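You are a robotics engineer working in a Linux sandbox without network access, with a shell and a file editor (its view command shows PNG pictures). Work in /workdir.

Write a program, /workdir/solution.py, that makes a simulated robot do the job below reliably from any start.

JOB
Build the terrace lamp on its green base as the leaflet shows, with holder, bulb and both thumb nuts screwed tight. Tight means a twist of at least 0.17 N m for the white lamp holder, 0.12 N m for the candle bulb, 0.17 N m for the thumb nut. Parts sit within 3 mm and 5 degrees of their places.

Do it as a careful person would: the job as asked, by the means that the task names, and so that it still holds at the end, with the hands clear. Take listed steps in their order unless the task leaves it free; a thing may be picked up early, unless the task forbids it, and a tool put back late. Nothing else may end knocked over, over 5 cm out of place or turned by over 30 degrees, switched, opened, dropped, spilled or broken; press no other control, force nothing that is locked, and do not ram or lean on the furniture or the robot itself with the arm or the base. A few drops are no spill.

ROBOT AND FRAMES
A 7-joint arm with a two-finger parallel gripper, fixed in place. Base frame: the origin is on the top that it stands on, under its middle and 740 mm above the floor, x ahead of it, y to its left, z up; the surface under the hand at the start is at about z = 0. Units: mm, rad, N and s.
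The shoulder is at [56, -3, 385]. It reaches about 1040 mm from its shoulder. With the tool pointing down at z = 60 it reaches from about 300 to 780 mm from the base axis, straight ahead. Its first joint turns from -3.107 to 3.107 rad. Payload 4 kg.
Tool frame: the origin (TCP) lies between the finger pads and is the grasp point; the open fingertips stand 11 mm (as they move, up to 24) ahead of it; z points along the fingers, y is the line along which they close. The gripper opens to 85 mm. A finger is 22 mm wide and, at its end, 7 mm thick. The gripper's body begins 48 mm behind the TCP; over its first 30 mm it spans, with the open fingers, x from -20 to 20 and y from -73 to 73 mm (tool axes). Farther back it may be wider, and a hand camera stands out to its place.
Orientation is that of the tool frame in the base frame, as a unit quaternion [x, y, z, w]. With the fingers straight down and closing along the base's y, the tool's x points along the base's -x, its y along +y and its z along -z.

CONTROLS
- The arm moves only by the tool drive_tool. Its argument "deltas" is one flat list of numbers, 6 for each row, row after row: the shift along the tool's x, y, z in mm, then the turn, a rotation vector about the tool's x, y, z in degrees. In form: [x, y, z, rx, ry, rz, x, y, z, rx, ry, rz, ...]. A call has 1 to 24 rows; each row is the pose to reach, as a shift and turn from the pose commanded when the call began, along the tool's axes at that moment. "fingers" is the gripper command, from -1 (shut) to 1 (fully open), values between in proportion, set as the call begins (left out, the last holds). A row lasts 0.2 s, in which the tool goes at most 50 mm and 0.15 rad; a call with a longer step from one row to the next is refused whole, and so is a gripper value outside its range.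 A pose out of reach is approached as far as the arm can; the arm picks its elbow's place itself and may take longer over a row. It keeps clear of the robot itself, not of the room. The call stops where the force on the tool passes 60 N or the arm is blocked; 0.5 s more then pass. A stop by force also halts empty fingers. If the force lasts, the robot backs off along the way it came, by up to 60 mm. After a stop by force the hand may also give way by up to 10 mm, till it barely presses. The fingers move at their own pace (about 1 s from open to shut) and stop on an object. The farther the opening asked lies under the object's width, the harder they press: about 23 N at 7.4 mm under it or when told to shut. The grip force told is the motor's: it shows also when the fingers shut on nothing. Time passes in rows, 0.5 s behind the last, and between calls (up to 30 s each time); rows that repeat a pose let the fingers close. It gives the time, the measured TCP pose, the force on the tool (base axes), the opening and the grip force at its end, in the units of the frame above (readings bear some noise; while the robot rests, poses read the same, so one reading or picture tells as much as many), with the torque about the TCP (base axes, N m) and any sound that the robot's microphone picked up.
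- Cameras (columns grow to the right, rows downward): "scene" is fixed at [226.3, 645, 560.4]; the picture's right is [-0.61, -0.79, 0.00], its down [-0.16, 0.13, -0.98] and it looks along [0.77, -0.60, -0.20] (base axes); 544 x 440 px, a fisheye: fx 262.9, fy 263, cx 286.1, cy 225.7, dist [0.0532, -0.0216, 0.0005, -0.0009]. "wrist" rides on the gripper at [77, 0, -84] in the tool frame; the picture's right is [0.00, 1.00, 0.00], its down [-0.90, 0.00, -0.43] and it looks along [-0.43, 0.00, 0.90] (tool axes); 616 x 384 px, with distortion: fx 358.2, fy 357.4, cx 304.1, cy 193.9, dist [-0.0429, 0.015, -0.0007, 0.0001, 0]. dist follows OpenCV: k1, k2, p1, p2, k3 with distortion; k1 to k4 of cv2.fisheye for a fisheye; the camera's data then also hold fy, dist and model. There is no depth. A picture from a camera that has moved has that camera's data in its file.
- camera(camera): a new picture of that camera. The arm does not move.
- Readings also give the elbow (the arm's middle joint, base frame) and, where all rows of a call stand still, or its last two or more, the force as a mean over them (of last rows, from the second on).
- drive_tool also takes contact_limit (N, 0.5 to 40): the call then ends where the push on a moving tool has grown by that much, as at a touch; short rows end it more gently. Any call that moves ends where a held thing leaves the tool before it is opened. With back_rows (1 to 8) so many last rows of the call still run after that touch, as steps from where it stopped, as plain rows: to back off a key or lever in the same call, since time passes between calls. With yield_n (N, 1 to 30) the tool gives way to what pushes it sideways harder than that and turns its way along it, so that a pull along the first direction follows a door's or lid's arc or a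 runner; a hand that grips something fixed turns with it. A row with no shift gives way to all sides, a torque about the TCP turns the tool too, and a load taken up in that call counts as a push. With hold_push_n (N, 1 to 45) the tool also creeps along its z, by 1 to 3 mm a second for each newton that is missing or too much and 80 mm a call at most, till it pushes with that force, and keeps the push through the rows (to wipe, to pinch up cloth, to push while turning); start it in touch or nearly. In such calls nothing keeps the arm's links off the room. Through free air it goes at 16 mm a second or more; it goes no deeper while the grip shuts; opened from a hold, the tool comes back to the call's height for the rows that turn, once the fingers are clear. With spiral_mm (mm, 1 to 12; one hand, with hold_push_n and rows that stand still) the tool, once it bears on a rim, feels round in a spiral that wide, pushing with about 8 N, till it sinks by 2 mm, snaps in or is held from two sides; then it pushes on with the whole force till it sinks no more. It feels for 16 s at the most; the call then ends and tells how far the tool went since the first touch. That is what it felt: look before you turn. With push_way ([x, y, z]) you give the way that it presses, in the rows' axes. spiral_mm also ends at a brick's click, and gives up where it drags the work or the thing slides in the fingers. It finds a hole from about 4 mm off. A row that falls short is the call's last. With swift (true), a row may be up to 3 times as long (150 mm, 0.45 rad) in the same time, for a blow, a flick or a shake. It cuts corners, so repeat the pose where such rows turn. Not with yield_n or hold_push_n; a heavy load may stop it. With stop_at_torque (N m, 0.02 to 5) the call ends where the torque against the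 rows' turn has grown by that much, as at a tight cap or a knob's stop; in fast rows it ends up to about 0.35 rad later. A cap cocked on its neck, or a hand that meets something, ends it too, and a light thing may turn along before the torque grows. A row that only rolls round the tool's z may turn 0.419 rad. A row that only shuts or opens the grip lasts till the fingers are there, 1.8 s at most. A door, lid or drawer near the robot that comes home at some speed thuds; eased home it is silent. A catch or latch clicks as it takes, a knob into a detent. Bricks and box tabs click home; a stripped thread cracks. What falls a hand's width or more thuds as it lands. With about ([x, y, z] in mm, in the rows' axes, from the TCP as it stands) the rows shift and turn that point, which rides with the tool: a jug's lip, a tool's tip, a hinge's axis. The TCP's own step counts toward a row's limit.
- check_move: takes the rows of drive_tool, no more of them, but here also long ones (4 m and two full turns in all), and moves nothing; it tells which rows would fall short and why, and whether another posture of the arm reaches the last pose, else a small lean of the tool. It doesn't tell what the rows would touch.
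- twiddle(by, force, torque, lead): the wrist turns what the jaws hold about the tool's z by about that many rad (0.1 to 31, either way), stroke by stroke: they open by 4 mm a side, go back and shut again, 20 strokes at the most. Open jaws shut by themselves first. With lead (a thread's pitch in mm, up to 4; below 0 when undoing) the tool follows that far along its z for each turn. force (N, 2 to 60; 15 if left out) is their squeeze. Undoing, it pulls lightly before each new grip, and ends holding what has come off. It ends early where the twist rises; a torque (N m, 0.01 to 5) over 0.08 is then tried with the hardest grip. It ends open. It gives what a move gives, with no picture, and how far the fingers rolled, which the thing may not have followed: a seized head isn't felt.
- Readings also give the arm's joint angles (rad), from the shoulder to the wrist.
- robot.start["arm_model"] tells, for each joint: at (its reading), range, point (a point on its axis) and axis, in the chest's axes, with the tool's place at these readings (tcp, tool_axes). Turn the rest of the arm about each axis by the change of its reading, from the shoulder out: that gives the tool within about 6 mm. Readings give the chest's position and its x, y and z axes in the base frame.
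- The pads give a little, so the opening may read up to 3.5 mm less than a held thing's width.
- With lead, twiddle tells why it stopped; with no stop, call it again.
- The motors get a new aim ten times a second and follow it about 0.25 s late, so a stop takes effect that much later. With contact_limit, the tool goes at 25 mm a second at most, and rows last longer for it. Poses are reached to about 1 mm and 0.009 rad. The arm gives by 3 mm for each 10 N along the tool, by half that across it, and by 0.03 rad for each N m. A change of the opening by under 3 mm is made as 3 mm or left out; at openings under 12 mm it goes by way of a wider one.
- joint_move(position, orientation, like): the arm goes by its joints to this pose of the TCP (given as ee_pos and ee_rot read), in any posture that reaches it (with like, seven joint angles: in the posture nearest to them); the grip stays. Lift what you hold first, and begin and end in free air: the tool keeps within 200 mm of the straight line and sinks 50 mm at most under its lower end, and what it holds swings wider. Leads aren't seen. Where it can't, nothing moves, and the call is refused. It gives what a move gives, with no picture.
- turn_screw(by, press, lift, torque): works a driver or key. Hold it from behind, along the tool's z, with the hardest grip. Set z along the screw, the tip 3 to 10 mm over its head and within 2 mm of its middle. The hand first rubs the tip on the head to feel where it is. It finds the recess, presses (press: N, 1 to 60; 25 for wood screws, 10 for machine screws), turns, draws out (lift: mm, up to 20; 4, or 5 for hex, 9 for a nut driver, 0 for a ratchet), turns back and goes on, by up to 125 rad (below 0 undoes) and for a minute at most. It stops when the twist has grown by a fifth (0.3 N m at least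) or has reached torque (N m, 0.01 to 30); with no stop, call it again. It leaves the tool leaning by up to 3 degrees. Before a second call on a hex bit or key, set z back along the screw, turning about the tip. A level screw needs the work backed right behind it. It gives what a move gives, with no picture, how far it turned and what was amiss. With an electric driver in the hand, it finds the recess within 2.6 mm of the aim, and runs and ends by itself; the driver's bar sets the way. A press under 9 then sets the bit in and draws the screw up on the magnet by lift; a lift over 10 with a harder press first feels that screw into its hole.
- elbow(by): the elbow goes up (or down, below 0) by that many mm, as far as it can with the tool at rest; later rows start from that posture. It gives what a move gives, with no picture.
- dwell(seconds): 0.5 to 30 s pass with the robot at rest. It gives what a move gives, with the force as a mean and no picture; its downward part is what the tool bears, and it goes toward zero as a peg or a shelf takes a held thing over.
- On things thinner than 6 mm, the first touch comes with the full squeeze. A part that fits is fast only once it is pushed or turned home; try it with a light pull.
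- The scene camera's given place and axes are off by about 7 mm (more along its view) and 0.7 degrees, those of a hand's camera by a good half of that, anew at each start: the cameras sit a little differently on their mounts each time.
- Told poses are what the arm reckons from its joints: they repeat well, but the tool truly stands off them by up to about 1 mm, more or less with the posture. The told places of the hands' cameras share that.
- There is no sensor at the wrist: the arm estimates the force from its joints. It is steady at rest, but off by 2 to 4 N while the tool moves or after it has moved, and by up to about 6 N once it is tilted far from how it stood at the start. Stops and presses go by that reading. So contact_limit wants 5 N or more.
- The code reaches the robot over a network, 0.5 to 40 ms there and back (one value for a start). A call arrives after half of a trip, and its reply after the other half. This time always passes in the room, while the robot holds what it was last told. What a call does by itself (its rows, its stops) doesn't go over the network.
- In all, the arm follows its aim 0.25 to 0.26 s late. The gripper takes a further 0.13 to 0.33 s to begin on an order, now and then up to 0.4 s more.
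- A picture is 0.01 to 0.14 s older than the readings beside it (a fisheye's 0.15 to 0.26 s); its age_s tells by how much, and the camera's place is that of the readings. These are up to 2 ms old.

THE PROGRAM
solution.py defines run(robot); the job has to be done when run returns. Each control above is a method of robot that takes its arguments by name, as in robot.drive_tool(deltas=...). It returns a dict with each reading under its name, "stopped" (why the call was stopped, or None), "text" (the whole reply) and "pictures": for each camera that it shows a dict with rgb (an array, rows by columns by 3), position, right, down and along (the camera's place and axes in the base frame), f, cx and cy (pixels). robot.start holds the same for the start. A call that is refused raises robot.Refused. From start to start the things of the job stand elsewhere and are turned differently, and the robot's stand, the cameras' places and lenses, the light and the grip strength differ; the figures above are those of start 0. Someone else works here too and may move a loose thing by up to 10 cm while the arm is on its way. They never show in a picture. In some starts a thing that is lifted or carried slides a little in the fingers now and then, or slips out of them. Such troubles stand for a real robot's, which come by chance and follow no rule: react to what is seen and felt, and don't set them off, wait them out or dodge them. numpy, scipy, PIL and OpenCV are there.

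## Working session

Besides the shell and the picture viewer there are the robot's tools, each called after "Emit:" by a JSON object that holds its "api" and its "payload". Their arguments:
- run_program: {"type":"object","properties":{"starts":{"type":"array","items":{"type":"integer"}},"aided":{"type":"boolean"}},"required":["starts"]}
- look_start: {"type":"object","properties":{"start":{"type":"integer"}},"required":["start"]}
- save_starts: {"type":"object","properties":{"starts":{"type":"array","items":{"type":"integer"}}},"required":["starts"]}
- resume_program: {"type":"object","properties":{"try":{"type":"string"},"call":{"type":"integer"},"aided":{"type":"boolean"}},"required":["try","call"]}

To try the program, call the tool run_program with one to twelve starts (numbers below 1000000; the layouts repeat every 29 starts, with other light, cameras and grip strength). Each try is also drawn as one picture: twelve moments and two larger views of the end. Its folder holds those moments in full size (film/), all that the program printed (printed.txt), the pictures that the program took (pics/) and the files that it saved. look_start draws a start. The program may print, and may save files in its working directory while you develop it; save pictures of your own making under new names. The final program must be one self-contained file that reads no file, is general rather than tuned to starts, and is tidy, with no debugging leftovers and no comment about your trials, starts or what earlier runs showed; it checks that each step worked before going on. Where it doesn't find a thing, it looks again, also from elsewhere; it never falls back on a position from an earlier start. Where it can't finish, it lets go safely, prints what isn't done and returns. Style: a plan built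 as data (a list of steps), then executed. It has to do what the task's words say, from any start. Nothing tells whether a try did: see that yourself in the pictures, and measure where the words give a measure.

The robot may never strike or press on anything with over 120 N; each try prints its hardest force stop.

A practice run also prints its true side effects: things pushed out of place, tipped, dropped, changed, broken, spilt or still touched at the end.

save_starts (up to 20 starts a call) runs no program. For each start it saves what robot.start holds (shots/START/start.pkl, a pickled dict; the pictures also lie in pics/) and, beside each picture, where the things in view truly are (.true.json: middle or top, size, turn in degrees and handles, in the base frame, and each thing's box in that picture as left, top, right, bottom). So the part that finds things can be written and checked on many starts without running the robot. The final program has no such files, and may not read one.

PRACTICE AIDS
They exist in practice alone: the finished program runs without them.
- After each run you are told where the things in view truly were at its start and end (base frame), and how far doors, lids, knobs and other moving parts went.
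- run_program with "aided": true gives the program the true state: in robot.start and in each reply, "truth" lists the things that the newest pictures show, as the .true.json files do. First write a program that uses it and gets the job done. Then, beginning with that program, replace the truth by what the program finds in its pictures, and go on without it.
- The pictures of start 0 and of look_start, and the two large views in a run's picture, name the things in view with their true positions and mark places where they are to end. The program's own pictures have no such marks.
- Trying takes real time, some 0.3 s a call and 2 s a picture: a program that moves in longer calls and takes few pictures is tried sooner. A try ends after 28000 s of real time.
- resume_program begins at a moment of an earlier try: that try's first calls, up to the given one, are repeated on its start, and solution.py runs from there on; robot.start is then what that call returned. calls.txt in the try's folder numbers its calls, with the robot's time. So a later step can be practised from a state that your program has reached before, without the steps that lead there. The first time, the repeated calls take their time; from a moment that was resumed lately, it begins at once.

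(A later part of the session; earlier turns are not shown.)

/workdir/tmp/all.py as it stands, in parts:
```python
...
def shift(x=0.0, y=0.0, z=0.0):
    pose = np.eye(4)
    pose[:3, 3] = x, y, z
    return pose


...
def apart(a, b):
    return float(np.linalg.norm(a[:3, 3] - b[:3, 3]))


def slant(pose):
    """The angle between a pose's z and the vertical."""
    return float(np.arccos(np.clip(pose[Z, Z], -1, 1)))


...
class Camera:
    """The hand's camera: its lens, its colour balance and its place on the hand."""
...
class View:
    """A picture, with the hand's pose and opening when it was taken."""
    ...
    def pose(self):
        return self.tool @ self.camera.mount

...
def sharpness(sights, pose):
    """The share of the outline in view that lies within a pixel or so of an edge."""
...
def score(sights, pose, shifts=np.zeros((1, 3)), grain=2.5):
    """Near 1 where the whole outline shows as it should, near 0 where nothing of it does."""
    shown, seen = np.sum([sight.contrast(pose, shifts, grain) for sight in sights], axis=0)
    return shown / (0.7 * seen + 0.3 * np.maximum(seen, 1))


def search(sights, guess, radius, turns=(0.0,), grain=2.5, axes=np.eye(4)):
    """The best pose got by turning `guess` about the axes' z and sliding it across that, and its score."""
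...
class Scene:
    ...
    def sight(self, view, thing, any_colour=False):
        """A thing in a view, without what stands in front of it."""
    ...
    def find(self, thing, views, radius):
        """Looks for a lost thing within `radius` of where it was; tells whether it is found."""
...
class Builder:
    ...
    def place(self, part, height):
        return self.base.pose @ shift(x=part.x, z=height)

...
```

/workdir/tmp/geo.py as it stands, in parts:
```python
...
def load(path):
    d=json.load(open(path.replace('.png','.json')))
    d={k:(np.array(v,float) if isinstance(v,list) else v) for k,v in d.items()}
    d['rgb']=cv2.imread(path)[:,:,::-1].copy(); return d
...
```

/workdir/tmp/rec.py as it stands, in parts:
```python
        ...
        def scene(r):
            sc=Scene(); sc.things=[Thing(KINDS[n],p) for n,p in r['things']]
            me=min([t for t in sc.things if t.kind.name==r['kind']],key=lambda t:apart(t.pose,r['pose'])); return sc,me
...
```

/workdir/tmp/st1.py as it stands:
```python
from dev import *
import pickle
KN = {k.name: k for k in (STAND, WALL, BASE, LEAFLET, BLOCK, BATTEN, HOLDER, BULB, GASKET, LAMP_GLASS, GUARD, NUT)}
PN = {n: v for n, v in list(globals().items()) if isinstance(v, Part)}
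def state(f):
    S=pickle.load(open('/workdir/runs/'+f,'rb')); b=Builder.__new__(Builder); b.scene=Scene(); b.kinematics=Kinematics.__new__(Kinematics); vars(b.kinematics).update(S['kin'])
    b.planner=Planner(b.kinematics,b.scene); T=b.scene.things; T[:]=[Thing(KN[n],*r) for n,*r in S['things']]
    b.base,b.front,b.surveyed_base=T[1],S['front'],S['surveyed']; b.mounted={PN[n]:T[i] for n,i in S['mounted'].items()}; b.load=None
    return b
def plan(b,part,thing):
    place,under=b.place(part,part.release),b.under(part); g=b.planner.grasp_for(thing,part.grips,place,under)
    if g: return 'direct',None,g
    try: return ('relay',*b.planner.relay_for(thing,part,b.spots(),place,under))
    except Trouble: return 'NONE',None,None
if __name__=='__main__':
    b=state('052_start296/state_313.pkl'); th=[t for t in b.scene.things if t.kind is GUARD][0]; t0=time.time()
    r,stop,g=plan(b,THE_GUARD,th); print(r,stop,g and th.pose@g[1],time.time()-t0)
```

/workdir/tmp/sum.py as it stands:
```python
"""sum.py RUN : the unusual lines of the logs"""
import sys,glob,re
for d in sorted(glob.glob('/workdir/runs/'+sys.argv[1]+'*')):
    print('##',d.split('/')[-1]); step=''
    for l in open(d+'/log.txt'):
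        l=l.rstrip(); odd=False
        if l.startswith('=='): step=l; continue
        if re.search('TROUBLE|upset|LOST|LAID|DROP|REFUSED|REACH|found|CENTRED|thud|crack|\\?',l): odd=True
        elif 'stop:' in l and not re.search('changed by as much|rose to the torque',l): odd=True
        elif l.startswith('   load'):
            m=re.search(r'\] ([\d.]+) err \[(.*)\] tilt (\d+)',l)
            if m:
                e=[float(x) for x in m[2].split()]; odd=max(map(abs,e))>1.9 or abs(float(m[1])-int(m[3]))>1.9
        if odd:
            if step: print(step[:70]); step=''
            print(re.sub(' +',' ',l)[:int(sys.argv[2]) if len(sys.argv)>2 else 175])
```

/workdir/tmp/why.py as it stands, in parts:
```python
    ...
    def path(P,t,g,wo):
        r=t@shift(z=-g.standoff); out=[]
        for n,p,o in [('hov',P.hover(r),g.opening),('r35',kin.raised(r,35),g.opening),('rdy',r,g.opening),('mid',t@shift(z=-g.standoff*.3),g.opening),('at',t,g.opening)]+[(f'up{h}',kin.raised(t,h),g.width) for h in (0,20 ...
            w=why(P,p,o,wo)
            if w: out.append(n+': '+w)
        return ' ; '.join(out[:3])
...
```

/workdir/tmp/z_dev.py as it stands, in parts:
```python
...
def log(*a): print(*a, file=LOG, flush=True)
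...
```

Emit:
{"api": "run_program", "payload": {"starts": [302,303,304,305,306,307,308,309], "aided": true}}

```text
start 302: the program ran to its end; ended at 492 s after 165 calls; force stops 0; side effects: none; picture: runs/057_start302/film.png
truly, at the start (base frame, mm): red gasket middle [254.0, -651.0, 15.0], turned 45.0 degrees; lamp glass middle [-10.0, -441.0, 56.0], turned 73.0 degrees; brass guard middle [54.0, -294.0, 64.0], turned 31.0 degrees; white lamp holder middle [337.0, -786.0, 16.0], turned 105.0 degrees; candle bulb middle [287.0, -722.0, 18.0], turned 153.0 degrees; thumb nut middle [333.0, -495.0, 7.0], turned 19.0 degrees; thumb nut middle [205.0, -359.0, 7.0], turned 12.0 degrees; leaflet middle [35.0, -743.0, 133.0], turned 136.0 degrees
truly, at the end (base frame, mm): red gasket middle [254.0, -651.0, 15.0], turned 45.0 degrees; lamp glass middle [-10.0, -441.0, 56.0], turned 73.0 degrees; brass guard middle [54.0, -294.0, 64.0], turned 31.0 degrees; white lamp holder middle [170.0, -481.0, 56.0], turned -7.0 degrees; candle bulb middle [287.0, -722.0, 18.0], turned 153.0 degrees; thumb nut middle [333.0, -495.0, 7.0], turned 19.0 degrees; thumb nut middle [205.0, -359.0, 7.0], turned 12.0 degrees; leaflet middle [35.0, -743.0, 133.0], turned 136.0 degrees
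Could not set the holder on the base: the hand has no room to take the white lamp holder.
Not done: set the holder on the base; screw the holder tight; set the bulb in the holder; screw the bulb tight; lay the gasket round the collar; stand the glass on the gasket; put the guard over the glass and the studs; set the first thumb nut on its stud; screw the first thumb nut tight; set the second thumb nut on its stud; screw the second thumb nut tight; take the hand away

start 303: the program ran to its end; ended at 1607 s after 917 calls; force stops 0; side effects: none; picture: runs/057_start303/film.png
truly, at the start (base frame, mm): red gasket middle [640.0, -230.0, 15.0], turned 90.0 degrees; lamp glass middle [479.0, 18.0, 56.0], turned -83.0 degrees; brass guard middle [149.0, -305.0, 64.0], turned 106.0 degrees; white lamp holder middle [361.0, -31.0, 16.0], turned -79.0 degrees; candle bulb middle [747.0, -251.0, 18.0], turned -6.0 degrees; thumb nut middle [505.0, -268.0, 7.0], turned -108.0 degrees; thumb nut middle [335.0, -285.0, 7.0], turned -5.0 degrees
truly, at the end (base frame, mm): red gasket middle [460.0, -170.0, 39.0], turned 48.0 degrees; lamp glass middle [460.0, -169.0, 97.0], turned -113.0 degrees; brass guard middle [459.0, -169.0, 110.0], turned 0.0 degrees; white lamp holder middle [460.0, -170.0, 52.0], turned -4.0 degrees; candle bulb middle [460.0, -170.0, 92.0], turned -21.0 degrees; thumb nut middle [526.0, -170.0, 57.0], turned 4.0 degrees; thumb nut middle [394.0, -170.0, 57.0], turned -146.0 degrees; leaflet middle [448.0, -438.0, 133.0], turned -175.0 degrees
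The lamp is built.

start 304: the program ran to its end; ended at 1948 s after 669 calls; force stops 0; side effects: none; picture: runs/057_start304/film.png
truly, at the start (base frame, mm): red gasket middle [360.0, 130.0, 15.0], turned -90.0 degrees; lamp glass middle [758.0, -4.0, 56.0], turned -156.0 degrees; brass guard middle [869.0, 48.0, 64.0], turned -97.0 degrees; white lamp holder middle [333.0, -29.0, 16.0], turned 7.0 degrees; candle bulb middle [432.0, 182.0, 18.0], turned -146.0 degrees; thumb nut middle [473.0, -116.0, 7.0], turned 107.0 degrees; thumb nut middle [525.0, -88.0, 7.0], turned -29.0 degrees; leaflet middle [457.0, 361.0, 133.0], turned -6.0 degrees
truly, at the end (base frame, mm): red gasket middle [541.0, 70.0, 39.0], turned -178.0 degrees; lamp glass middle [540.0, 70.0, 97.0], turned 154.0 degrees; brass guard middle [545.0, 71.0, 135.0], turned -172.0 degrees; white lamp holder middle [540.0, 70.0, 52.0], turned 37.0 degrees; candle bulb middle [540.0, 70.0, 92.0], turned 42.0 degrees; thumb nut middle [473.0, -116.0, 7.0], turned 107.0 degrees; thumb nut middle [525.0, -88.0, 7.0], turned -29.0 degrees; leaflet middle [456.0, 366.0, 133.0], turned -7.0 degrees
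Could not put the guard over the glass and the studs: it is not clear how the brass guard lies.
Not done: put the guard over the glass and the studs; set the first thumb nut on its stud; screw the first thumb nut tight; set the second thumb nut on its stud; screw the second thumb nut tight; take the hand away

start 305: the program ran to its end; ended at 2315 s after 819 calls; force stops 0; side effects: none; picture: runs/057_start305/film.png
truly, at the start (base frame, mm): red gasket middle [360.0, 230.0, 15.0], turned -90.0 degrees; lamp glass middle [704.0, 204.0, 56.0], turned 97.0 degrees; brass guard middle [843.0, 147.0, 64.0], turned -101.0 degrees; white lamp holder middle [521.0, -1.0, 16.0], turned 39.0 degrees; candle bulb middle [327.0, 78.0, 18.0], turned 37.0 degrees; thumb nut middle [414.0, 60.0, 7.0], turned -66.0 degrees; thumb nut middle [615.0, 68.0, 7.0], turned -21.0 degrees; leaflet middle [530.0, 444.0, 133.0], turned -7.0 degrees
truly, at the end (base frame, mm): red gasket middle [541.0, 170.0, 39.0], turned -13.0 degrees; lamp glass middle [540.0, 169.0, 97.0], turned 146.0 degrees; brass guard middle [537.0, 174.0, 135.0], turned -179.0 degrees; white lamp holder middle [540.0, 170.0, 52.0], turned 100.0 degrees; candle bulb middle [540.0, 170.0, 92.0], turned -137.0 degrees; thumb nut middle [414.0, 60.0, 7.0], turned -66.0 degrees; thumb nut middle [615.0, 68.0, 7.0], turned -21.0 degrees; leaflet middle [530.0, 444.0, 133.0], turned -7.0 degrees
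Could not put the guard over the glass and the studs: it is not clear how the brass guard lies.
Not done: put the guard over the glass and the studs; set the first thumb nut on its stud; screw the first thumb nut tight; set the second thumb nut on its stud; screw the second thumb nut tight; take the hand away

start 306: the program ran to its end; ended at 1501 s after 638 calls; force stops 0; side effects: none; picture: runs/057_start306/film.png
truly, at the start (base frame, mm): red gasket middle [540.0, -330.0, 15.0], turned 90.0 degrees; lamp glass middle [362.0, -37.0, 56.0], turned 14.0 degrees; brass guard middle [96.0, -376.0, 64.0], turned 91.0 degrees; white lamp holder middle [647.0, -328.0, 16.0], turned -128.0 degrees; candle bulb middle [487.0, -240.0, 18.0], turned 10.0 degrees; thumb nut middle [340.0, -429.0, 7.0], turned -110.0 degrees; thumb nut middle [440.0, -161.0, 7.0], turned 145.0 degrees; leaflet middle [318.0, -579.0, 133.0], turned 178.0 degrees
truly, at the end (base frame, mm): red gasket middle [361.0, -270.0, 39.0], turned -35.0 degrees; lamp glass middle [160.0, 14.0, 29.0], turned 143.0 degrees; brass guard middle [96.0, -376.0, 64.0], turned 91.0 degrees; white lamp holder middle [360.0, -270.0, 52.0], turned -138.0 degrees; candle bulb middle [360.0, -270.0, 92.0], turned 23.0 degrees; thumb nut middle [340.0, -429.0, 7.0], turned -110.0 degrees; thumb nut middle [440.0, -161.0, 7.0], turned 145.0 degrees
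Could not stand the glass on the gasket: the hand has no room to take the lamp glass.
Not done: stand the glass on the gasket; put the guard over the glass and the studs; set the first thumb nut on its stud; screw the first thumb nut tight; set the second thumb nut on its stud; screw the second thumb nut tight; take the hand away

start 307: the program ran to its end; ended at 1437 s after 866 calls; force stops 0; side effects: none; picture: runs/057_start307/film.png
truly, at the start (base frame, mm): red gasket middle [310.0, 180.0, 15.0], turned -90.0 degrees; lamp glass middle [381.0, 1.0, 56.0], turned -172.0 degrees; brass guard middle [809.0, 123.0, 64.0], turned -71.0 degrees; white lamp holder middle [552.0, -46.0, 16.0], turned -1.0 degrees; candle bulb middle [481.0, 259.0, 17.0], turned -123.0 degrees; thumb nut middle [592.0, 253.0, 7.0], turned 171.0 degrees; thumb nut middle [453.0, -48.0, 7.0], turned -5.0 degrees
truly, at the end (base frame, mm): red gasket middle [490.0, 120.0, 39.0], turned 82.0 degrees; lamp glass middle [490.0, 120.0, 97.0], turned -158.0 degrees; brass guard middle [490.0, 120.0, 110.0], turned 0.0 degrees; white lamp holder middle [490.0, 120.0, 52.0], turned 29.0 degrees; candle bulb middle [490.0, 120.0, 92.0], turned -123.0 degrees; thumb nut middle [556.0, 120.0, 57.0], turned 162.0 degrees; thumb nut middle [424.0, 120.0, 57.0], turned 46.0 degrees
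The lamp is built.

start 308: the program ran to its end; ended at 1683 s after 966 calls; force stops 0; side effects: none; picture: runs/057_start308/film.png
truly, at the start (base frame, mm): red gasket middle [690.0, 120.0, 15.0], turned 90.0 degrees; lamp glass middle [310.0, 46.0, 56.0], turned -144.0 degrees; brass guard middle [332.0, 305.0, 64.0], turned 83.0 degrees; white lamp holder middle [439.0, 309.0, 16.0], turned 176.0 degrees; candle bulb middle [723.0, 214.0, 18.0], turned 119.0 degrees; thumb nut middle [497.0, 353.0, 7.0], turned 99.0 degrees; thumb nut middle [509.0, 39.0, 7.0], turned 107.0 degrees; leaflet middle [570.0, -119.0, 133.0], turned 179.0 degrees
truly, at the end (base frame, mm): lamp glass middle [510.0, 180.0, 97.0], turned -145.0 degrees; brass guard middle [510.0, 180.0, 110.0], turned 0.0 degrees; white lamp holder middle [510.0, 180.0, 52.0], turned 155.0 degrees; candle bulb middle [510.0, 180.0, 92.0], turned -13.0 degrees; thumb nut middle [444.0, 180.0, 57.0], turned 174.0 degrees; thumb nut middle [576.0, 180.0, 57.0], turned -115.0 degrees
The lamp is built.

start 309: the program ran to its end; ended at 1717 s after 930 calls; force stops 0; side effects: none; picture: runs/057_start309/film.png
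truly, at the start (base frame, mm): red gasket middle [325.0, -651.0, 15.0], turned 45.0 degrees; lamp glass middle [169.0, -333.0, 56.0], turned 120.0 degrees; brass guard middle [3.0, -300.0, 64.0], turned 70.0 degrees; white lamp holder middle [322.0, -335.0, 16.0], turned -128.0 degrees; candle bulb middle [442.0, -467.0, 18.0], turned 74.0 degrees; thumb nut middle [116.0, -391.0, 7.0], turned 107.0 degrees; thumb nut middle [242.0, -271.0, 7.0], turned -110.0 degrees; leaflet middle [84.0, -738.0, 133.0], turned 137.0 degrees
truly, at the end (base frame, mm): red gasket middle [240.0, -481.0, 39.0], turned 20.0 degrees; lamp glass middle [240.0, -480.0, 97.0], turned 105.0 degrees; brass guard middle [240.0, -481.0, 110.0], turned 135.0 degrees; white lamp holder middle [240.0, -481.0, 52.0], turned -8.0 degrees; candle bulb middle [240.0, -481.0, 92.0], turned 15.0 degrees; thumb nut middle [287.0, -528.0, 57.0], turned 160.0 degrees; thumb nut middle [194.0, -434.0, 57.0], turned 90.0 degrees
The lamp is built.
```

```bash
cd /workdir; python tmp/sum.py 057 150 | grep -v "^==" | grep -v "has slipped out"
```

```text
## 057_start302
 DROP white lamp holder above from [ 0.1 0.2 149.3] c54
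 examined upset white lamp holder 90 err [ 4.8 -86.8 -29. ] tilt 0 p19
 TROUBLE the fingers missed the white lamp holder c83 p21 w0.0 ['mount', 'take', 'lift', 'shut']
 examined upset white lamp holder 101 err [ 78.3 -44.5 -29.5] tilt 0 p24
 TROUBLE the hand has no room to take the white lamp holder c96 p24 w43.9 ['mount', 'take', 'relay_for']
 examined upset white lamp holder 95 err [-59.5 -13. -32.2] tilt 0 p27
 TROUBLE the hand has no room to take the white lamp holder c107 p27 w43.9 ['mount', 'take', 'relay_for']
 examined upset white lamp holder 75 err [-23.2 -53.2 -27.6] tilt 0 p30
 TROUBLE the hand has no room to take the white lamp holder c118 p30 w43.9 ['mount', 'take', 'relay_for']
 examined upset white lamp holder 85 err [ 62.6 -58.7 -28.7] tilt 0 p33
 TROUBLE the fingers missed the white lamp holder c139 p35 w0.0 ['mount', 'take', 'lift', 'shut']
 examined upset white lamp holder 80 err [-54.3 -20.3 -29.2] tilt 0 p38
 TROUBLE the hand has no room to take the white lamp holder c152 p38 w44.5 ['mount', 'take', 'relay_for']
 examined upset white lamp holder 105 err [-21.7 -53.9 -28.9] tilt 0 p41
 TROUBLE the hand has no room to take the white lamp holder c163 p41 w44.5 ['mount', 'take', 'relay_for']
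## 057_start303
 DROP white lamp holder way from [ 60.7 -83.7 150. ] c51
 examined upset white lamp holder 0 err [-0.5 0.3 -0.5] tilt 0 p19
 REFUSED joint_move it found no way there; nothing moved
 DROP candle bulb above from [-210.5 -178.8 181.1] c153
 examined upset candle bulb 101 err [-0.4 -0.4 0. ] tilt 102 p40
 DROP red gasket above from [ -0. -0.2 149.6] c257
 DROP brass guard way from [116.6 49.9 156.2] c325
 examined upset brass guard 95 err [ 5.1 -9.3 11.9] tilt 94 p76
 TROUBLE the brass guard is not where it was c352 p77 w66.5 ['take', 'lift', 'reach', 'watch']
 examined upset brass guard 95 err [ 6.2 -2.8 11.9] tilt 94 p80
 load p83 c377 w69.5 [-0.1 -0.1 -0.1] [-0.1 0.2 -0. ] at [109.1 24.9 51.7] 95.1 err [-1.2 -7.6 10.9] tilt 94
 load p84 c387 w69.5 [-0. 0.2 -0.2] [-2.6 0.2 1.2] at [ -35.8 -220.5 146.8] 0.4 err [-10.4 -8.2 -2.7] tilt 5
 LAID 0 c394
 examined upset brass guard 0 err [ 0.6 0.5 -0.5] tilt 0 p88
## 057_start304
 DROP white lamp holder way from [ 93.1 45. 149.4] c51
 examined upset white lamp holder 0 p19
 found candle bulb [471.6 220.1 11.2] p20
 examined upset candle bulb 82 p34
 DROP candle bulb above from [ -0. 0.3 149.1] c156
 examined upset red gasket 0 p46
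 load p49 c210 w5.2 [ 0.2 0. -0.3] [0.6 0.1 0.4] at [136.1 -66.7 0.5] 0.0 err [ 0.6 -0.3 0.1] tilt 178
 load p50 c221 w5.2 [-1.1 -0.1 -0.9] [ 0.6 0.5 -1. ] at [ -1.2 -0. 151.2] 1.4 err [-0.7 -1.6 0.8] tilt 178
 load p51 c225 w5.2 [-1.1 -0. -0.9] [ 0.6 0.5 -1. ] at [ 0.2 0.9 139.9] 0.1 err [-0.3 -1.3 1.5] tilt 179
 load p52 c229 w5.2 [-1. -0. -0.9] [ 0.7 0.5 -0.9] at [ -0.4 0.6 121.6] 0.1 err [-0.7 -1.3 1.2] tilt 179
 DROP lamp glass way from [-100. 32.4 156.9] c253
 examined upset lamp glass 92 err [-0.9 0.9 0. ] tilt 92 p61
 DROP brass guard above from [ 0.6 -0. 159.7] c335
 examined upset LOST brass guard 95 err [ 11.7 3.7 -89.1] tilt 5 p78
 found brass guard [551.4 134.8 51. ] err [ 6.2 1.5 -89.1] tilt 5 p79
 examined upset LOST brass guard 95 err [ 6.2 1.5 -89.1] tilt 5 p82
 TROUBLE it is not clear how the brass guard lies c367 p82 w85.3 ['mount', 'take', 'locate']
 examined upset LOST brass guard 0 err [ -4.9 -0.6 -25.4] tilt 5 p91
 found brass guard [552.9 136.9 51. ] err [ 8.5 3.6 -89.1] tilt 5 p92
 examined upset LOST brass guard 95 err [ 8.5 3.6 -89.1] tilt 5 p95
 TROUBLE it is not clear how the brass guard lies c417 p95 w85.3 ['mount', 'take', 'locate']
 examined upset LOST brass guard 0 err [ -5. -0.7 -25.4] tilt 5 p104
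 found brass guard [559.3 136.8 51. ] err [ 14. 3.5 -89.1] tilt 5 p105
 examined upset LOST brass guard 95 err [ 14. 2.5 -89.1] tilt 5 p108
 TROUBLE it is not clear how the brass guard lies c467 p108 w85.3 ['mount', 'take', 'locate']
 examined upset LOST brass guard 0 err [ -4.9 -1.6 -25.4] tilt 5 p117
 found brass guard [551. 137. 51.] err [ 6.5 2.8 -89.1] tilt 5 p118
 examined upset LOST brass guard 95 err [ 6.5 2.8 -89.1] tilt 5 p121
 TROUBLE it is not clear how the brass guard lies c517 p121 w85.3 ['mount', 'take', 'locate']
 examined upset LOST brass guard 0 err [ -5.1 -1.7 -25.4] tilt 5 p130
 found brass guard [552.6 137. 51. ] err [ 8.1 2.7 -89.1] tilt 5 p131
 examined upset LOST brass guard 95 err [ 8.1 2.7 -89.1] tilt 5 p134
 TROUBLE it is not clear how the brass guard lies c567 p134 w85.3 ['mount', 'take', 'locate']
 examined upset LOST brass guard 0 err [ -5. -1.6 -25.4] tilt 5 p143
 found brass guard [543.9 137. 51. ] err [ -0.5 2.7 -89.1] tilt 5 p144
 examined upset LOST brass guard 95 err [ -0.5 2.7 -89.1] tilt 5 p147
 TROUBLE it is not clear how the brass guard lies c617 p147 w85.3 ['mount', 'take', 'locate']
 examined upset LOST brass guard 0 err [ -5. -1.6 -25.4] tilt 5 p156
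 found brass guard [542.8 136.9 51. ] err [ -1.6 2.6 -89.1] tilt 5 p157
 examined upset LOST brass guard 95 err [ -1.6 2.6 -89.1] tilt 5 p160
 TROUBLE it is not clear how the brass guard lies c667 p160 w85.3 ['mount', 'take', 'locate']
## 057_start305
 [48] drive_tool stop: stopped in row 5: the held thing left the tool; the commanded pose is [0.2, -0.1, -0.8]
 TROUBLE stopped in row 5: the held thing left the tool; the commande c48 p14 w0.0 ['lift', 'rise', 'move', 'expect_no']
 examined upset white lamp holder 180 err [-0.2 0.2 -0.5] tilt 180 p18
 DROP white lamp holder above from [ -46. -231.1 164.5] c90
 examined upset white lamp holder 90 err [-0.3 -0.1 0. ] tilt 90 p26
 REFUSED joint_move it found no way there; nothing moved
 load p55 c257 w5.6 [0. 0. 0.] [-0.1 -0.1 -0.1] at [-180.2 59. 12.2] 0.2 err [-0.5 -0.8 -1.6] tilt 3
 DROP red gasket above from [ -0.1 0. 150. ] c265
 DROP lamp glass way from [ 84.3 18.2 154. ] c297
 examined upset LOST lamp glass 0 err [-205.1 -126.5 67.3] tilt 92 p72
 found lamp glass [789.3 332.7 30.9] err [1. 1. 0.] tilt 92 p74
 examined upset lamp glass 92 err [0.7 0.5 0. ] tilt 92 p77
 REFUSED joint_move it found no way there; nothing moved
 DROP brass guard above from [ 0.4 0.2 159.6] c433
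 examined upset LOST brass guard 0 err [ -4.9 3.5 -25.7] tilt 5 p101
 found brass guard [488.9 152.7 82.9] err [-66.8 40.2 -82.8] tilt 5 p103
 examined upset LOST brass guard 119 err [-66.8 40.2 -82.8] tilt 5 p106
 TROUBLE it is not clear how the brass guard lies c494 p106 w85.2 ['mount', 'take', 'locate']
 examined upset LOST brass guard 0 err [ -4.9 3.3 -25.7] tilt 5 p115
 found brass guard [489.1 152.5 82.9] err [-66.1 40.1 -82.8] tilt 5 p117
 examined upset LOST brass guard 119 err [-66.1 40.1 -82.8] tilt 5 p120
 TROUBLE it is not clear how the brass guard lies c547 p120 w85.2 ['mount', 'take', 'locate']
 examined upset LOST brass guard 0 err [ -5. 3.5 -25.7] tilt 5 p129
 found brass guard [489.3 153. 82.9] err [-66.1 40.5 -82.8] tilt 5 p131
 examined upset LOST brass guard 119 err [-66.1 40.5 -82.8] tilt 5 p134
 TROUBLE it is not clear how the brass guard lies c600 p134 w85.2 ['mount', 'take', 'locate']
 examined upset LOST brass guard 0 err [ -4.7 3.6 -25.7] tilt 5 p143
 found brass guard [576.7 125. 51. ] err [-30.9 -32.8 -89.1] tilt 5 p145
 examined upset LOST brass guard 95 err [-29.9 -31.8 -89.1] tilt 5 p148
 TROUBLE it is not clear how the brass guard lies c653 p148 w85.2 ['mount', 'take', 'locate']
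 examined upset LOST brass guard 0 err [ -3.9 4.5 -25.7] tilt 5 p157
 found brass guard [569. 83.4 39. ] err [ -36.5 -67.7 -101.1] tilt 5 p159
 examined upset LOST brass guard 95 err [ -36.5 -74.7 -101.1] tilt 5 p162
 TROUBLE it is not clear how the brass guard lies c706 p162 w85.2 ['mount', 'take', 'locate']
 examined upset LOST brass guard 0 err [ -4. -2.4 -25.7] tilt 5 p171
 found brass guard [566.7 86.7 39. ] err [ -38.5 -70.2 -101.1] tilt 5 p173
 examined upset LOST brass guard 95 err [ -31.5 -71.2 -101.1] tilt 5 p176
 TROUBLE it is not clear how the brass guard lies c759 p176 w85.2 ['mount', 'take', 'locate']
 examined upset LOST brass guard 0 err [ 3. -3.4 -25.7] tilt 5 p185
 found brass guard [598.6 184.3 82.9] err [ 67.8 -44.9 -82.8] tilt 5 p188
 examined upset LOST brass guard 119 err [ 67.8 -44.9 -82.8] tilt 5 p191
 TROUBLE it is not clear how the brass guard lies c815 p191 w85.2 ['mount', 'take', 'locate']
## 057_start306
 LAID 102 c116
 examined upset candle bulb 102 err [-0.9 -1.3 0. ] tilt 101 p32
 DROP candle bulb low from [-0.5 -0.4 99.1] c149
 load p37 c151 w15.2 [ 0. -0.3 0.1] [ 0.3 -0.1 -0.1] at [ 0.8 0.7 103. ] 0.3 err [-1.4 -1. 45. ] tilt 0
 [157] drive_tool stop: stopped in row 2: the held thing left the tool; the commanded pose is [2.7, 3.6, -2.0]
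 DROP red gasket way from [-109.1 33.5 150.2] c210
 examined upset red gasket 23 err [-0.9 -0.6 0.3] tilt 23 p53
 load p56 c246 w4.8 [-0.2 -0.1 0.7] [-1.9 -0. -0.1] at [-34.5 65.6 12.2] 23.0 err [-0.1 -1. 0.6] tilt 25
 [248] drive_tool stop: stopped in row 4: the held thing left the tool; the commanded pose is [0.7, 0.6, -2.8]
 TROUBLE stopped in row 4: the held thing left the tool; the commande c248 p56 w0.0 ['lift', 'rise', 'move', 'expect_no']
 examined upset red gasket 19 err [-0.5 -1.3 0.3] tilt 18 p60
 CENTRED True
 DROP lamp glass way from [ -1.8 -120.9 154.7] c355
 examined upset LOST lamp glass 0 err [ 199.3 -285. 67.5] tilt 92 p90
 found lamp glass [137.4 -19.4 30.9] err [ 8.9 12.3 0. ] tilt 92 p92
 examined upset lamp glass 92 err [ 0.3 -0.3 -0. ] tilt 92 p95
 TROUBLE the hand has no room to take the lamp glass c414 p95 w85.1 ['mount', 'take', 'relay_for']
 examined upset lamp glass 75 err [5.1 6.6 1.1] tilt 92 p96
 TROUBLE the lamp glass is not where it was c426 p98 w72.4 ['take', 'lift', 'reach', 'watch']
 examined upset LOST lamp glass 0 err [ 199.4 -285. 67.5] tilt 92 p107
 found lamp glass [136.1 -21.8 30.9] err [7.5 9.9 0. ] tilt 92 p109
 examined upset lamp glass 92 err [ 0.5 -0.3 -0. ] tilt 92 p112
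 TROUBLE the hand has no room to take the lamp glass c477 p112 w85.1 ['mount', 'take', 'relay_for']
 examined upset lamp glass 75 err [5.4 6.5 1.1] tilt 92 p113
 TROUBLE the lamp glass is not where it was c489 p115 w72.4 ['take', 'lift', 'reach', 'watch']
 examined upset LOST lamp glass 0 err [ 199.3 -285. 67.5] tilt 92 p124
 found lamp glass [126.8 -21.7 30.9] err [ 4. 5.4 -0. ] tilt 92 p126
 examined upset lamp glass 77 err [10.6 12.5 1.8] tilt 92 p127
 TROUBLE the lamp glass is not where it was c537 p129 w72.4 ['take', 'lift', 'reach', 'watch']
 examined upset LOST lamp glass 0 err [ 199.4 -284.8 67.5] tilt 92 p138
 found lamp glass [126.5 -17.2 30.9] err [5.9 7.9 0. ] tilt 92 p140
 examined upset lamp glass 77 err [10.3 12.3 1.4] tilt 92 p141
 TROUBLE the lamp glass is not where it was c585 p143 w72.4 ['take', 'lift', 'reach', 'watch']
 examined upset LOST lamp glass 0 err [ 199.4 -284.9 67.5] tilt 92 p152
 found lamp glass [135.6 -22.4 30.9] err [7.3 9.1 0. ] tilt 92 p154
 examined upset lamp glass 92 err [ 0.3 -0.3 -0. ] tilt 92 p157
 TROUBLE the hand has no room to take the lamp glass c636 p157 w85.1 ['mount', 'take', 'relay_for']
## 057_start307
 DROP white lamp holder rise from [ 61.3 -164.7 81.2] c52
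 examined upset white lamp holder 0 err [-0.8 -0.9 -0.5] tilt 0 p19
 DROP candle bulb way from [ 38.4 41.1 183.3] c146
 examined upset candle bulb 82 err [ 0.3 -0.7 -0. ] tilt 82 p40
 load p56 c248 w5.6 [0. 0. 0.] [ 0. -0.1 -0. ] at [-179.8 59.1 12.1] 0.1 err [ 0.5 -2.2 -1.6] tilt 3
 DROP red gasket above from [ -0. 0.3 149.5] c256
 DROP thumb nut way from [-50.7 -97. 150.3] c365
 examined upset thumb nut 0 err [-0.3 -0.4 -0. ] tilt 0 p85
 REFUSED joint_move it found no way there; nothing moved
## 057_start308
 load p28 c111 w13.3 [-0. -0.4 -0.1] [-0.2 0. 0.1] at [-181.2 -220. 180.8] 102.0 err [-0.4 0.1 0.9] tilt 105
 LAID 102 c118
 examined upset candle bulb 102 err [ 0.5 0.6 -0. ] tilt 101 p32
 REFUSED joint_move it found no way there; nothing moved
 [216] joint_move stop: the held thing left the tool; the commanded pose is now the measured o [-1.8, 2.0, -0.3]
 TROUBLE the held thing left the tool; the commanded pose is now the c216 p48 w0.0 ['lower', 'carry_over', 'travel', 'expect_no']
 examined upset red gasket 13 err [-0.9 0.4 0.5] tilt 13 p52
 DROP red gasket above from [ -0.2 0.2 150.2] c253
 DROP lamp glass rise from [199. 133.5 80.5] c283
 examined upset lamp glass 0 err [-0. 0.3 -0.5] tilt 0 p66
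 DROP brass guard above from [ 0.5 -0.6 159.5] c362
 DROP thumb nut rise from [ 0. 140.5 80.5] c391
 examined upset thumb nut 90 err [ 27.1 118.5 17. ] tilt 180 p89
 TROUBLE the hand has no room to take the thumb nut c413 p89 w85.0 ['mount', 'take', 'relay_for']
 examined upset thumb nut 180 err [-0.5 -0.5 0. ] tilt 180 p92
 LAID 90 c462
 examined upset thumb nut 92 err [-0.5 -0.7 -1.3] tilt 90 p100
 load p103 c485 w23.0 [ 0. -0. 0.] [-0.8 0. 0.1] at [ 205. -217. 11.4] 92.5 err [-0.6 1.3 -1. ] tilt 89
 load p104 c490 w23.0 [-0. 0.2 0. ] [ 0. 0. -0.1] at [ 205.1 -215.8 162.5] 89.8 err [-0.5 1.2 -1.6] tilt 86
 LAID 90 c497
 examined upset thumb nut 90 err [ 0.1 -0.2 -0. ] tilt 90 p108
## 057_start309
 DROP white lamp holder way from [ 17.5 -59.3 150. ] c51
 examined upset white lamp holder 90 err [0.1 0.5 0. ] tilt 90 p19
 load p22 c85 w30.1 [0.1 0. 0.1] [ 0. 0.1 -0. ] at [ -42.3 -181.6 15.7] 90.4 err [-3.6 -1.9 0.4] tilt 90
 load p36 c158 w34.3 [-0. -0. 0.] [0.2 0.1 0.3] at [-172.1 -133.4 26.9] 101.7 err [-0.9 -2.3 0.3] tilt 101
 load p37 c167 w34.3 [-0.3 -0. 0.3] [-0.5 0.3 -0.3] at [ -1. 0.9 151. ] 0.5 err [-1. 0.2 -1.1] tilt 3
 load p38 c171 w34.3 [-0.4 -0.1 0.4] [-0.4 0.4 -0.2] at [ -2.1 0.9 100.1] 0.5 err [-0.8 -0.2 -0.1] tilt 3
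 load p49 c225 w5.6 [ 0. 0. -0.2] [0.2 0.1 0.1] at [-179.1 61.8 12.6] 0.2 err [-1.9 -0.6 -1.1] tilt 3
 DROP red gasket above from [ -0.2 -0.2 150.4] c232
 TROUBLE the lamp glass is not where it was c253 p54 w72.4 ['take', 'lift', 'reach', 'watch']
 examined upset lamp glass 0 err [-0.3 -0.1 -0.5] tilt 0 p57
 DROP lamp glass rise from [ 177.7 -101.5 80.9] c280
 examined upset lamp glass 0 err [ 0.7 -0.3 -0.5] tilt 0 p65
 DROP brass guard low from [-0.6 0.2 99.1] c368
 examined upset LOST brass guard 95 err [ 1.7 -1.7 -77.1] tilt 0 p84
 found brass guard [ 314.5 -509.6 82.9] err [ 40.3 14.1 -70.8] tilt 0 p87
 examined upset LOST brass guard 119 err [ 40.3 14.1 -70.8] tilt 0 p90
 TROUBLE it is not clear how the brass guard lies c406 p90 w85.0 ['mount', 'take', 'locate']
 examined upset brass guard 0 err [-0.3 0.5 -1.2] tilt 0 p99
 examined upset thumb nut 0 err [-0.4 0.5 0. ] tilt 0 p111
```

```bash
cd /workdir; python - <<'E'
import glob,re
n=0; S=set()
for f in sorted(glob.glob('runs/0[45]*/log.txt')):
    L=open(f).read().split('\n'); n+=1; step=''
    for i,l in enumerate(L):
        if l.startswith('=='): step=l
        if 'TROUBLE' in l and ('left the tool' in l or 'slipped' in l):
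            back=L[max(0,i-4):i]
            if any('DROP' in b for b in back): continue
            k=f[5:].split('/')[0]; print(k,step[3:25],'|',re.search(r'row \d+',l) and re.search(r'row \d+',l)[0],l[l.index(' w'):] if ' w' in l else '')
print(n)
E
```

```text
047_start27 put the guard over the | row 3 
048_start209 put the guard over the | None 
048_start220 set the holder on the  | row 4 
048_start221 put the guard over the | row 3 
048_start221 put the guard over the | None 
048_start231 set the holder on the  | row 3 
050_start209 lay the gasket round t | row 5 
050_start210 set the bulb in the ho | row 6 
050_start220 lay the gasket round t | None 
051_start210 lay the gasket round t | row 3 
051_start210 put the guard over the | row 3 
051_start220 set the holder on the  | row 3 
051_start220 lay the gasket round t | row 5 
051_start220 stand the glass on the | row 4 
051_start220 put the guard over the | None 
051_start225 set the second thumb n | row 5 
051_start225 set the second thumb n | row 3 
051_start292 set the second thumb n | row 1 
055_start296 put the guard over the | row 3  w46.5 ['take', 'lay_down', 'move', 'expect_no']
055_start296 put the guard over the | None  w59.1 ['lay_down', 'carry_over', 'travel', 'expect_no']
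057_start305 set the holder on the  | row 5  w0.0 ['lift', 'rise', 'move', 'expect_no']
057_start306 lay the gasket round t | row 4  w0.0 ['lift', 'rise', 'move', 'expect_no']
057_start308 lay the gasket round t | None  w0.0 ['lower', 'carry_over', 'travel', 'expect_no']
71
```

```bash
cd /workdir/tmp; cat > ex3.py <<'E'
from st1 import *
def case(run,line):
    """the state and the three views before the log's picture number"""
    d='/workdir/runs/'+run; L=open(d+'/log.txt').read().split('\n'); c=[int(re.search(r' c(\d+) t',l)[1]) for l in L[:line] if l.startswith('==')]
    c=[x for x in c if os.path.exists(f'{d}/state_{x}.pkl')][-1]
    b=state(f'{run}/state_{c}.pkl'); S=pickle.load(open(f'{d}/state_{c}.pkl','rb')); cam=Camera.__new__(Camera); vars(cam).update(S['camera'])
    calls=[int(l.split()[0]) for l in open(d+'/calls.txt') if l.split()[-1]=='camera']; p=int(re.search(r' p(\d+)',L[line])[1])
    fs=[f'{d}/pics/{n:03d}_wrist.png' for n in calls[p-3:p]]
    return b,cam,fs,L[line]
if __name__=='__main__':
    d='/workdir/runs/057_start302'; print(sorted(os.listdir(d+'/pics'))[:50:2]); print([int(l.split()[0]) for l in open(d+'/calls.txt') if l.split()[-1]=='camera'][:25]); print(open(d+'/calls.txt').read()[:300])
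    for d in glob.glob('/workdir/runs/057*'): print(d[-3:],len(glob.glob(d+'/pics/*wrist.png')),open(d+'/calls.txt').read().count('camera'))
E
python ex3.py
```

```text
['000_scene.json', '000_wrist.json', '005_wrist.json', '008_wrist.json', '012_wrist.json', '015_wrist.json', '019_wrist.json', '023_wrist.json', '027_wrist.json', '031_wrist.json', '035_wrist.json', '038_wrist.json', '042_wrist.json', '048_wrist.json', '052_wrist.json', '058_wrist.json', '068_wrist.json', '078_wrist.json', '082_wrist.json', '086_wrist.json', '090_wrist.json', '095_wrist.json', '098_wrist.json', '110_wrist.json', '113_wrist.json']
[4, 7, 10, 13, 16, 19, 22, 25, 28, 31, 34, 39, 42, 47, 56, 63, 67, 70, 73, 77, 80, 90, 93, 96, 101]
1 1.5 s drive_tool
2 7.0 s joint_move
3 8.1 s dwell
4 8.1 s camera
5 10.8 s joint_move
6 11.8 s dwell
7 11.8 s camera
8 14.0 s joint_move
9 15.0 s dwell
10 15.0 s camera
11 17.1 s joint_move
12 18.1 s dwell
13 18.1 s camera
14 25.4 s joint_move
15 26.4 s dwell
16 26.5 s camera
17 31.7 s joint_move
1
308 132 131
305 192 191
303 121 120
306 158 157
307 109 108
304 161 160
309 136 135
302 42 41
```

```bash
cd /workdir/tmp; for d in ../runs/052*; do echo -n "$(ls $d/pics/*wrist.png | wc -l)/$(grep -c camera $d/calls.txt) "; done; echo; cat > ex3.py <<'E'
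from st1 import *
def cases(pat,word='examined upset'):
  for d in sorted(glob.glob('/workdir/runs/'+pat+'*')):
    run=d[14:]; L=open(d+'/log.txt').read().split('\n'); fs=sorted(glob.glob(d+'/pics/*wrist.png')); c=None; seen=set()
    for l in L:
        if l.startswith('=='):
            x=int(re.search(r' c(\d+) t',l)[1])
            if os.path.exists(f'{d}/state_{x}.pkl'): c=x
        if word in l and c and 'err' in l:
            p=int(re.search(r' p(\d+)',l)[1]); b=state(f'{run}/state_{c}.pkl'); S=pickle.load(open(f'{d}/state_{c}.pkl','rb')); cam=Camera.__new__(Camera); vars(cam).update(S['camera'])
            kind=[k for n,k in KN.items() if n in l][0]; part=[q for q in PN.values() if q.kind is kind and q not in b.mounted][0]
            th=min((t for t in b.scene.things if t.loose and t.kind is kind),key=lambda t:(not t.upset,apart(t.pose,b.place(part,0))))
            yield run[1:3]+run[9:]+'p%d'%p,b,part,th,[View(cam,geo.load(f),85) for f in fs[p-2:p+1]],l.strip()
if __name__=='__main__':
    for name,b,part,th,V,l in cases(sys.argv[1]):
        if int(name.split('p')[1])>118: continue
        ax=sum(v.pose[:3,3]+260*v.pose[:3,2] for v in V)/3; th.pose=shift(ax[0],ax[1]); th.lost=th.upset=True
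        b.scene.find(th,V,150); S=[b.scene.sight(v,th) for v in V]
        print(name,l[15:75],'=>','LOST' if th.lost else '%d s%.2f sh%.2f'%(np.degrees(slant(th.pose)),score(S,th.pose)[0],sharpness(S,th.pose)),flush=True)
E
export OMP_NUM_THREADS=1; python ex3.py '057_start30[2-5]' > o1.txt 2>&1 & python ex3.py '057_start30[6-9]' > o2.txt 2>&1; wait; cat o1.txt o2.txt
```

```text
89/88 116/115 144/143 124/123 131/130 135/134 
57302p19 white lamp holder 90 err [  4.8 -86.8 -29. ] tilt 0 p19 => 90 s0.65 sh0.24
57302p24 white lamp holder 101 err [ 78.3 -44.5 -29.5] tilt 0 p24 => 90 s0.63 sh0.21
57302p27 white lamp holder 95 err [-59.5 -13.  -32.2] tilt 0 p27 => 90 s0.64 sh0.34
57302p30 white lamp holder 75 err [-23.2 -53.2 -27.6] tilt 0 p30 => 90 s0.61 sh0.50
57302p33 white lamp holder 85 err [ 62.6 -58.7 -28.7] tilt 0 p33 => 89 s0.78 sh0.45
57302p38 white lamp holder 80 err [-54.3 -20.3 -29.2] tilt 0 p38 => LOST
57302p41 white lamp holder 105 err [-21.7 -53.9 -28.9] tilt 0 p41 => 90 s0.76 sh0.21
57303p19 white lamp holder 0 err [-0.5  0.3 -0.5] tilt 0 p19 => 0 s0.97 sh0.73
57303p40 candle bulb 101 err [-0.4 -0.4  0. ] tilt 102 p40 => 101 s0.91 sh0.67
57303p76 brass guard 95 err [ 5.1 -9.3 11.9] tilt 94 p76 => 94 s0.77 sh0.19
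57303p80 brass guard 95 err [ 6.2 -2.8 11.9] tilt 94 p80 => 94 s0.76 sh0.23
57303p88 brass guard 0 err [ 0.6  0.5 -0.5] tilt 0 p88 => 0 s0.98 sh0.60
57304p61 lamp glass 92 err [-0.9  0.9  0. ] tilt 92 p61 => 92 s0.97 sh0.70
57304p78 LOST brass guard 95 err [ 11.7   3.7 -89.1] tilt 5 p78 => LOST
57304p82 LOST brass guard 95 err [  6.2   1.5 -89.1] tilt 5 p82 => LOST
57304p91 LOST brass guard 0 err [ -4.9  -0.6 -25.4] tilt 5 p91 => LOST
57304p95 LOST brass guard 95 err [  8.5   3.6 -89.1] tilt 5 p95 => LOST
57304p104 LOST brass guard 0 err [ -5.   -0.7 -25.4] tilt 5 p104 => LOST
57304p108 LOST brass guard 95 err [ 14.    2.5 -89.1] tilt 5 p108 => LOST
57304p117 LOST brass guard 0 err [ -4.9  -1.6 -25.4] tilt 5 p117 => LOST
57305p18 white lamp holder 180 err [-0.2  0.2 -0.5] tilt 180 p18 => 179 s0.94 sh0.78
57305p26 white lamp holder 90 err [-0.3 -0.1  0. ] tilt 90 p26 => 90 s0.91 sh0.66
57305p72 LOST lamp glass 0 err [-205.1 -126.5   67.3] tilt 92 p72 => LOST
57305p77 lamp glass 92 err [0.7 0.5 0. ] tilt 92 p77 => 91 s0.94 sh0.67
57305p101 LOST brass guard 0 err [ -4.9   3.5 -25.7] tilt 5 p101 => LOST
57305p106 LOST brass guard 119 err [-66.8  40.2 -82.8] tilt 5 p106 => LOST
57305p115 LOST brass guard 0 err [ -4.9   3.3 -25.7] tilt 5 p115 => LOST
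57306p32 candle bulb 102 err [-0.9 -1.3  0. ] tilt 101 p32 => 101 s0.91 sh0.73
57306p53 red gasket 23 err [-0.9 -0.6  0.3] tilt 23 p53 => 0 s0.76 sh0.32
57306p60 red gasket 19 err [-0.5 -1.3  0.3] tilt 18 p60 => 0 s0.87 sh0.35
57306p90 LOST lamp glass 0 err [ 199.3 -285.    67.5] tilt 92 p90 => LOST
57306p95 lamp glass 92 err [ 0.3 -0.3 -0. ] tilt 92 p95 => 92 s1.00 sh0.72
57306p96 lamp glass 75 err [5.1 6.6 1.1] tilt 92 p96 => 92 s0.99 sh0.70
57306p107 LOST lamp glass 0 err [ 199.4 -285.    67.5] tilt 92 p107 => LOST
57306p112 lamp glass 92 err [ 0.5 -0.3 -0. ] tilt 92 p112 => 92 s1.00 sh0.71
57306p113 lamp glass 75 err [5.4 6.5 1.1] tilt 92 p113 => 91 s1.00 sh0.70
57307p19 white lamp holder 0 err [-0.8 -0.9 -0.5] tilt 0 p19 => 0 s0.95 sh0.68
57307p40 candle bulb 82 err [ 0.3 -0.7 -0. ] tilt 82 p40 => 82 s0.96 sh0.62
57307p85 thumb nut 0 err [-0.3 -0.4 -0. ] tilt 0 p85 => 0 s1.00 sh0.71
57308p32 candle bulb 102 err [ 0.5  0.6 -0. ] tilt 101 p32 => 101 s0.72 sh0.52
57308p52 red gasket 13 err [-0.9  0.4  0.5] tilt 13 p52 => LOST
57308p66 lamp glass 0 err [-0.   0.3 -0.5] tilt 0 p66 => LOST
57308p89 thumb nut 90 err [ 27.1 118.5  17. ] tilt 180 p89 => 179 s0.94 sh0.67
57308p92 thumb nut 180 err [-0.5 -0.5  0. ] tilt 180 p92 => 179 s0.94 sh0.65
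57308p100 thumb nut 92 err [-0.5 -0.7 -1.3] tilt 90 p100 => 90 s0.95 sh0.51
57308p108 thumb nut 90 err [ 0.1 -0.2 -0. ] tilt 90 p108 => 90 s0.69 sh0.41
57309p19 white lamp holder 90 err [0.1 0.5 0. ] tilt 90 p19 => 90 s0.83 sh0.65
57309p57 lamp glass 0 err [-0.3 -0.1 -0.5] tilt 0 p57 => 0 s0.90 sh0.58
57309p65 lamp glass 0 err [ 0.7 -0.3 -0.5] tilt 0 p65 => 0 s0.90 sh0.60
57309p84 LOST brass guard 95 err [  1.7  -1.7 -77.1] tilt 0 p84 => LOST
57309p90 LOST brass guard 119 err [ 40.3  14.1 -70.8] tilt 0 p90 => LOST
57309p99 brass guard 0 err [-0.3  0.5 -1.2] tilt 0 p99 => LOST
57309p111 thumb nut 0 err [-0.4  0.5  0. ] tilt 0 p111 => 0 s1.00 sh0.77
```

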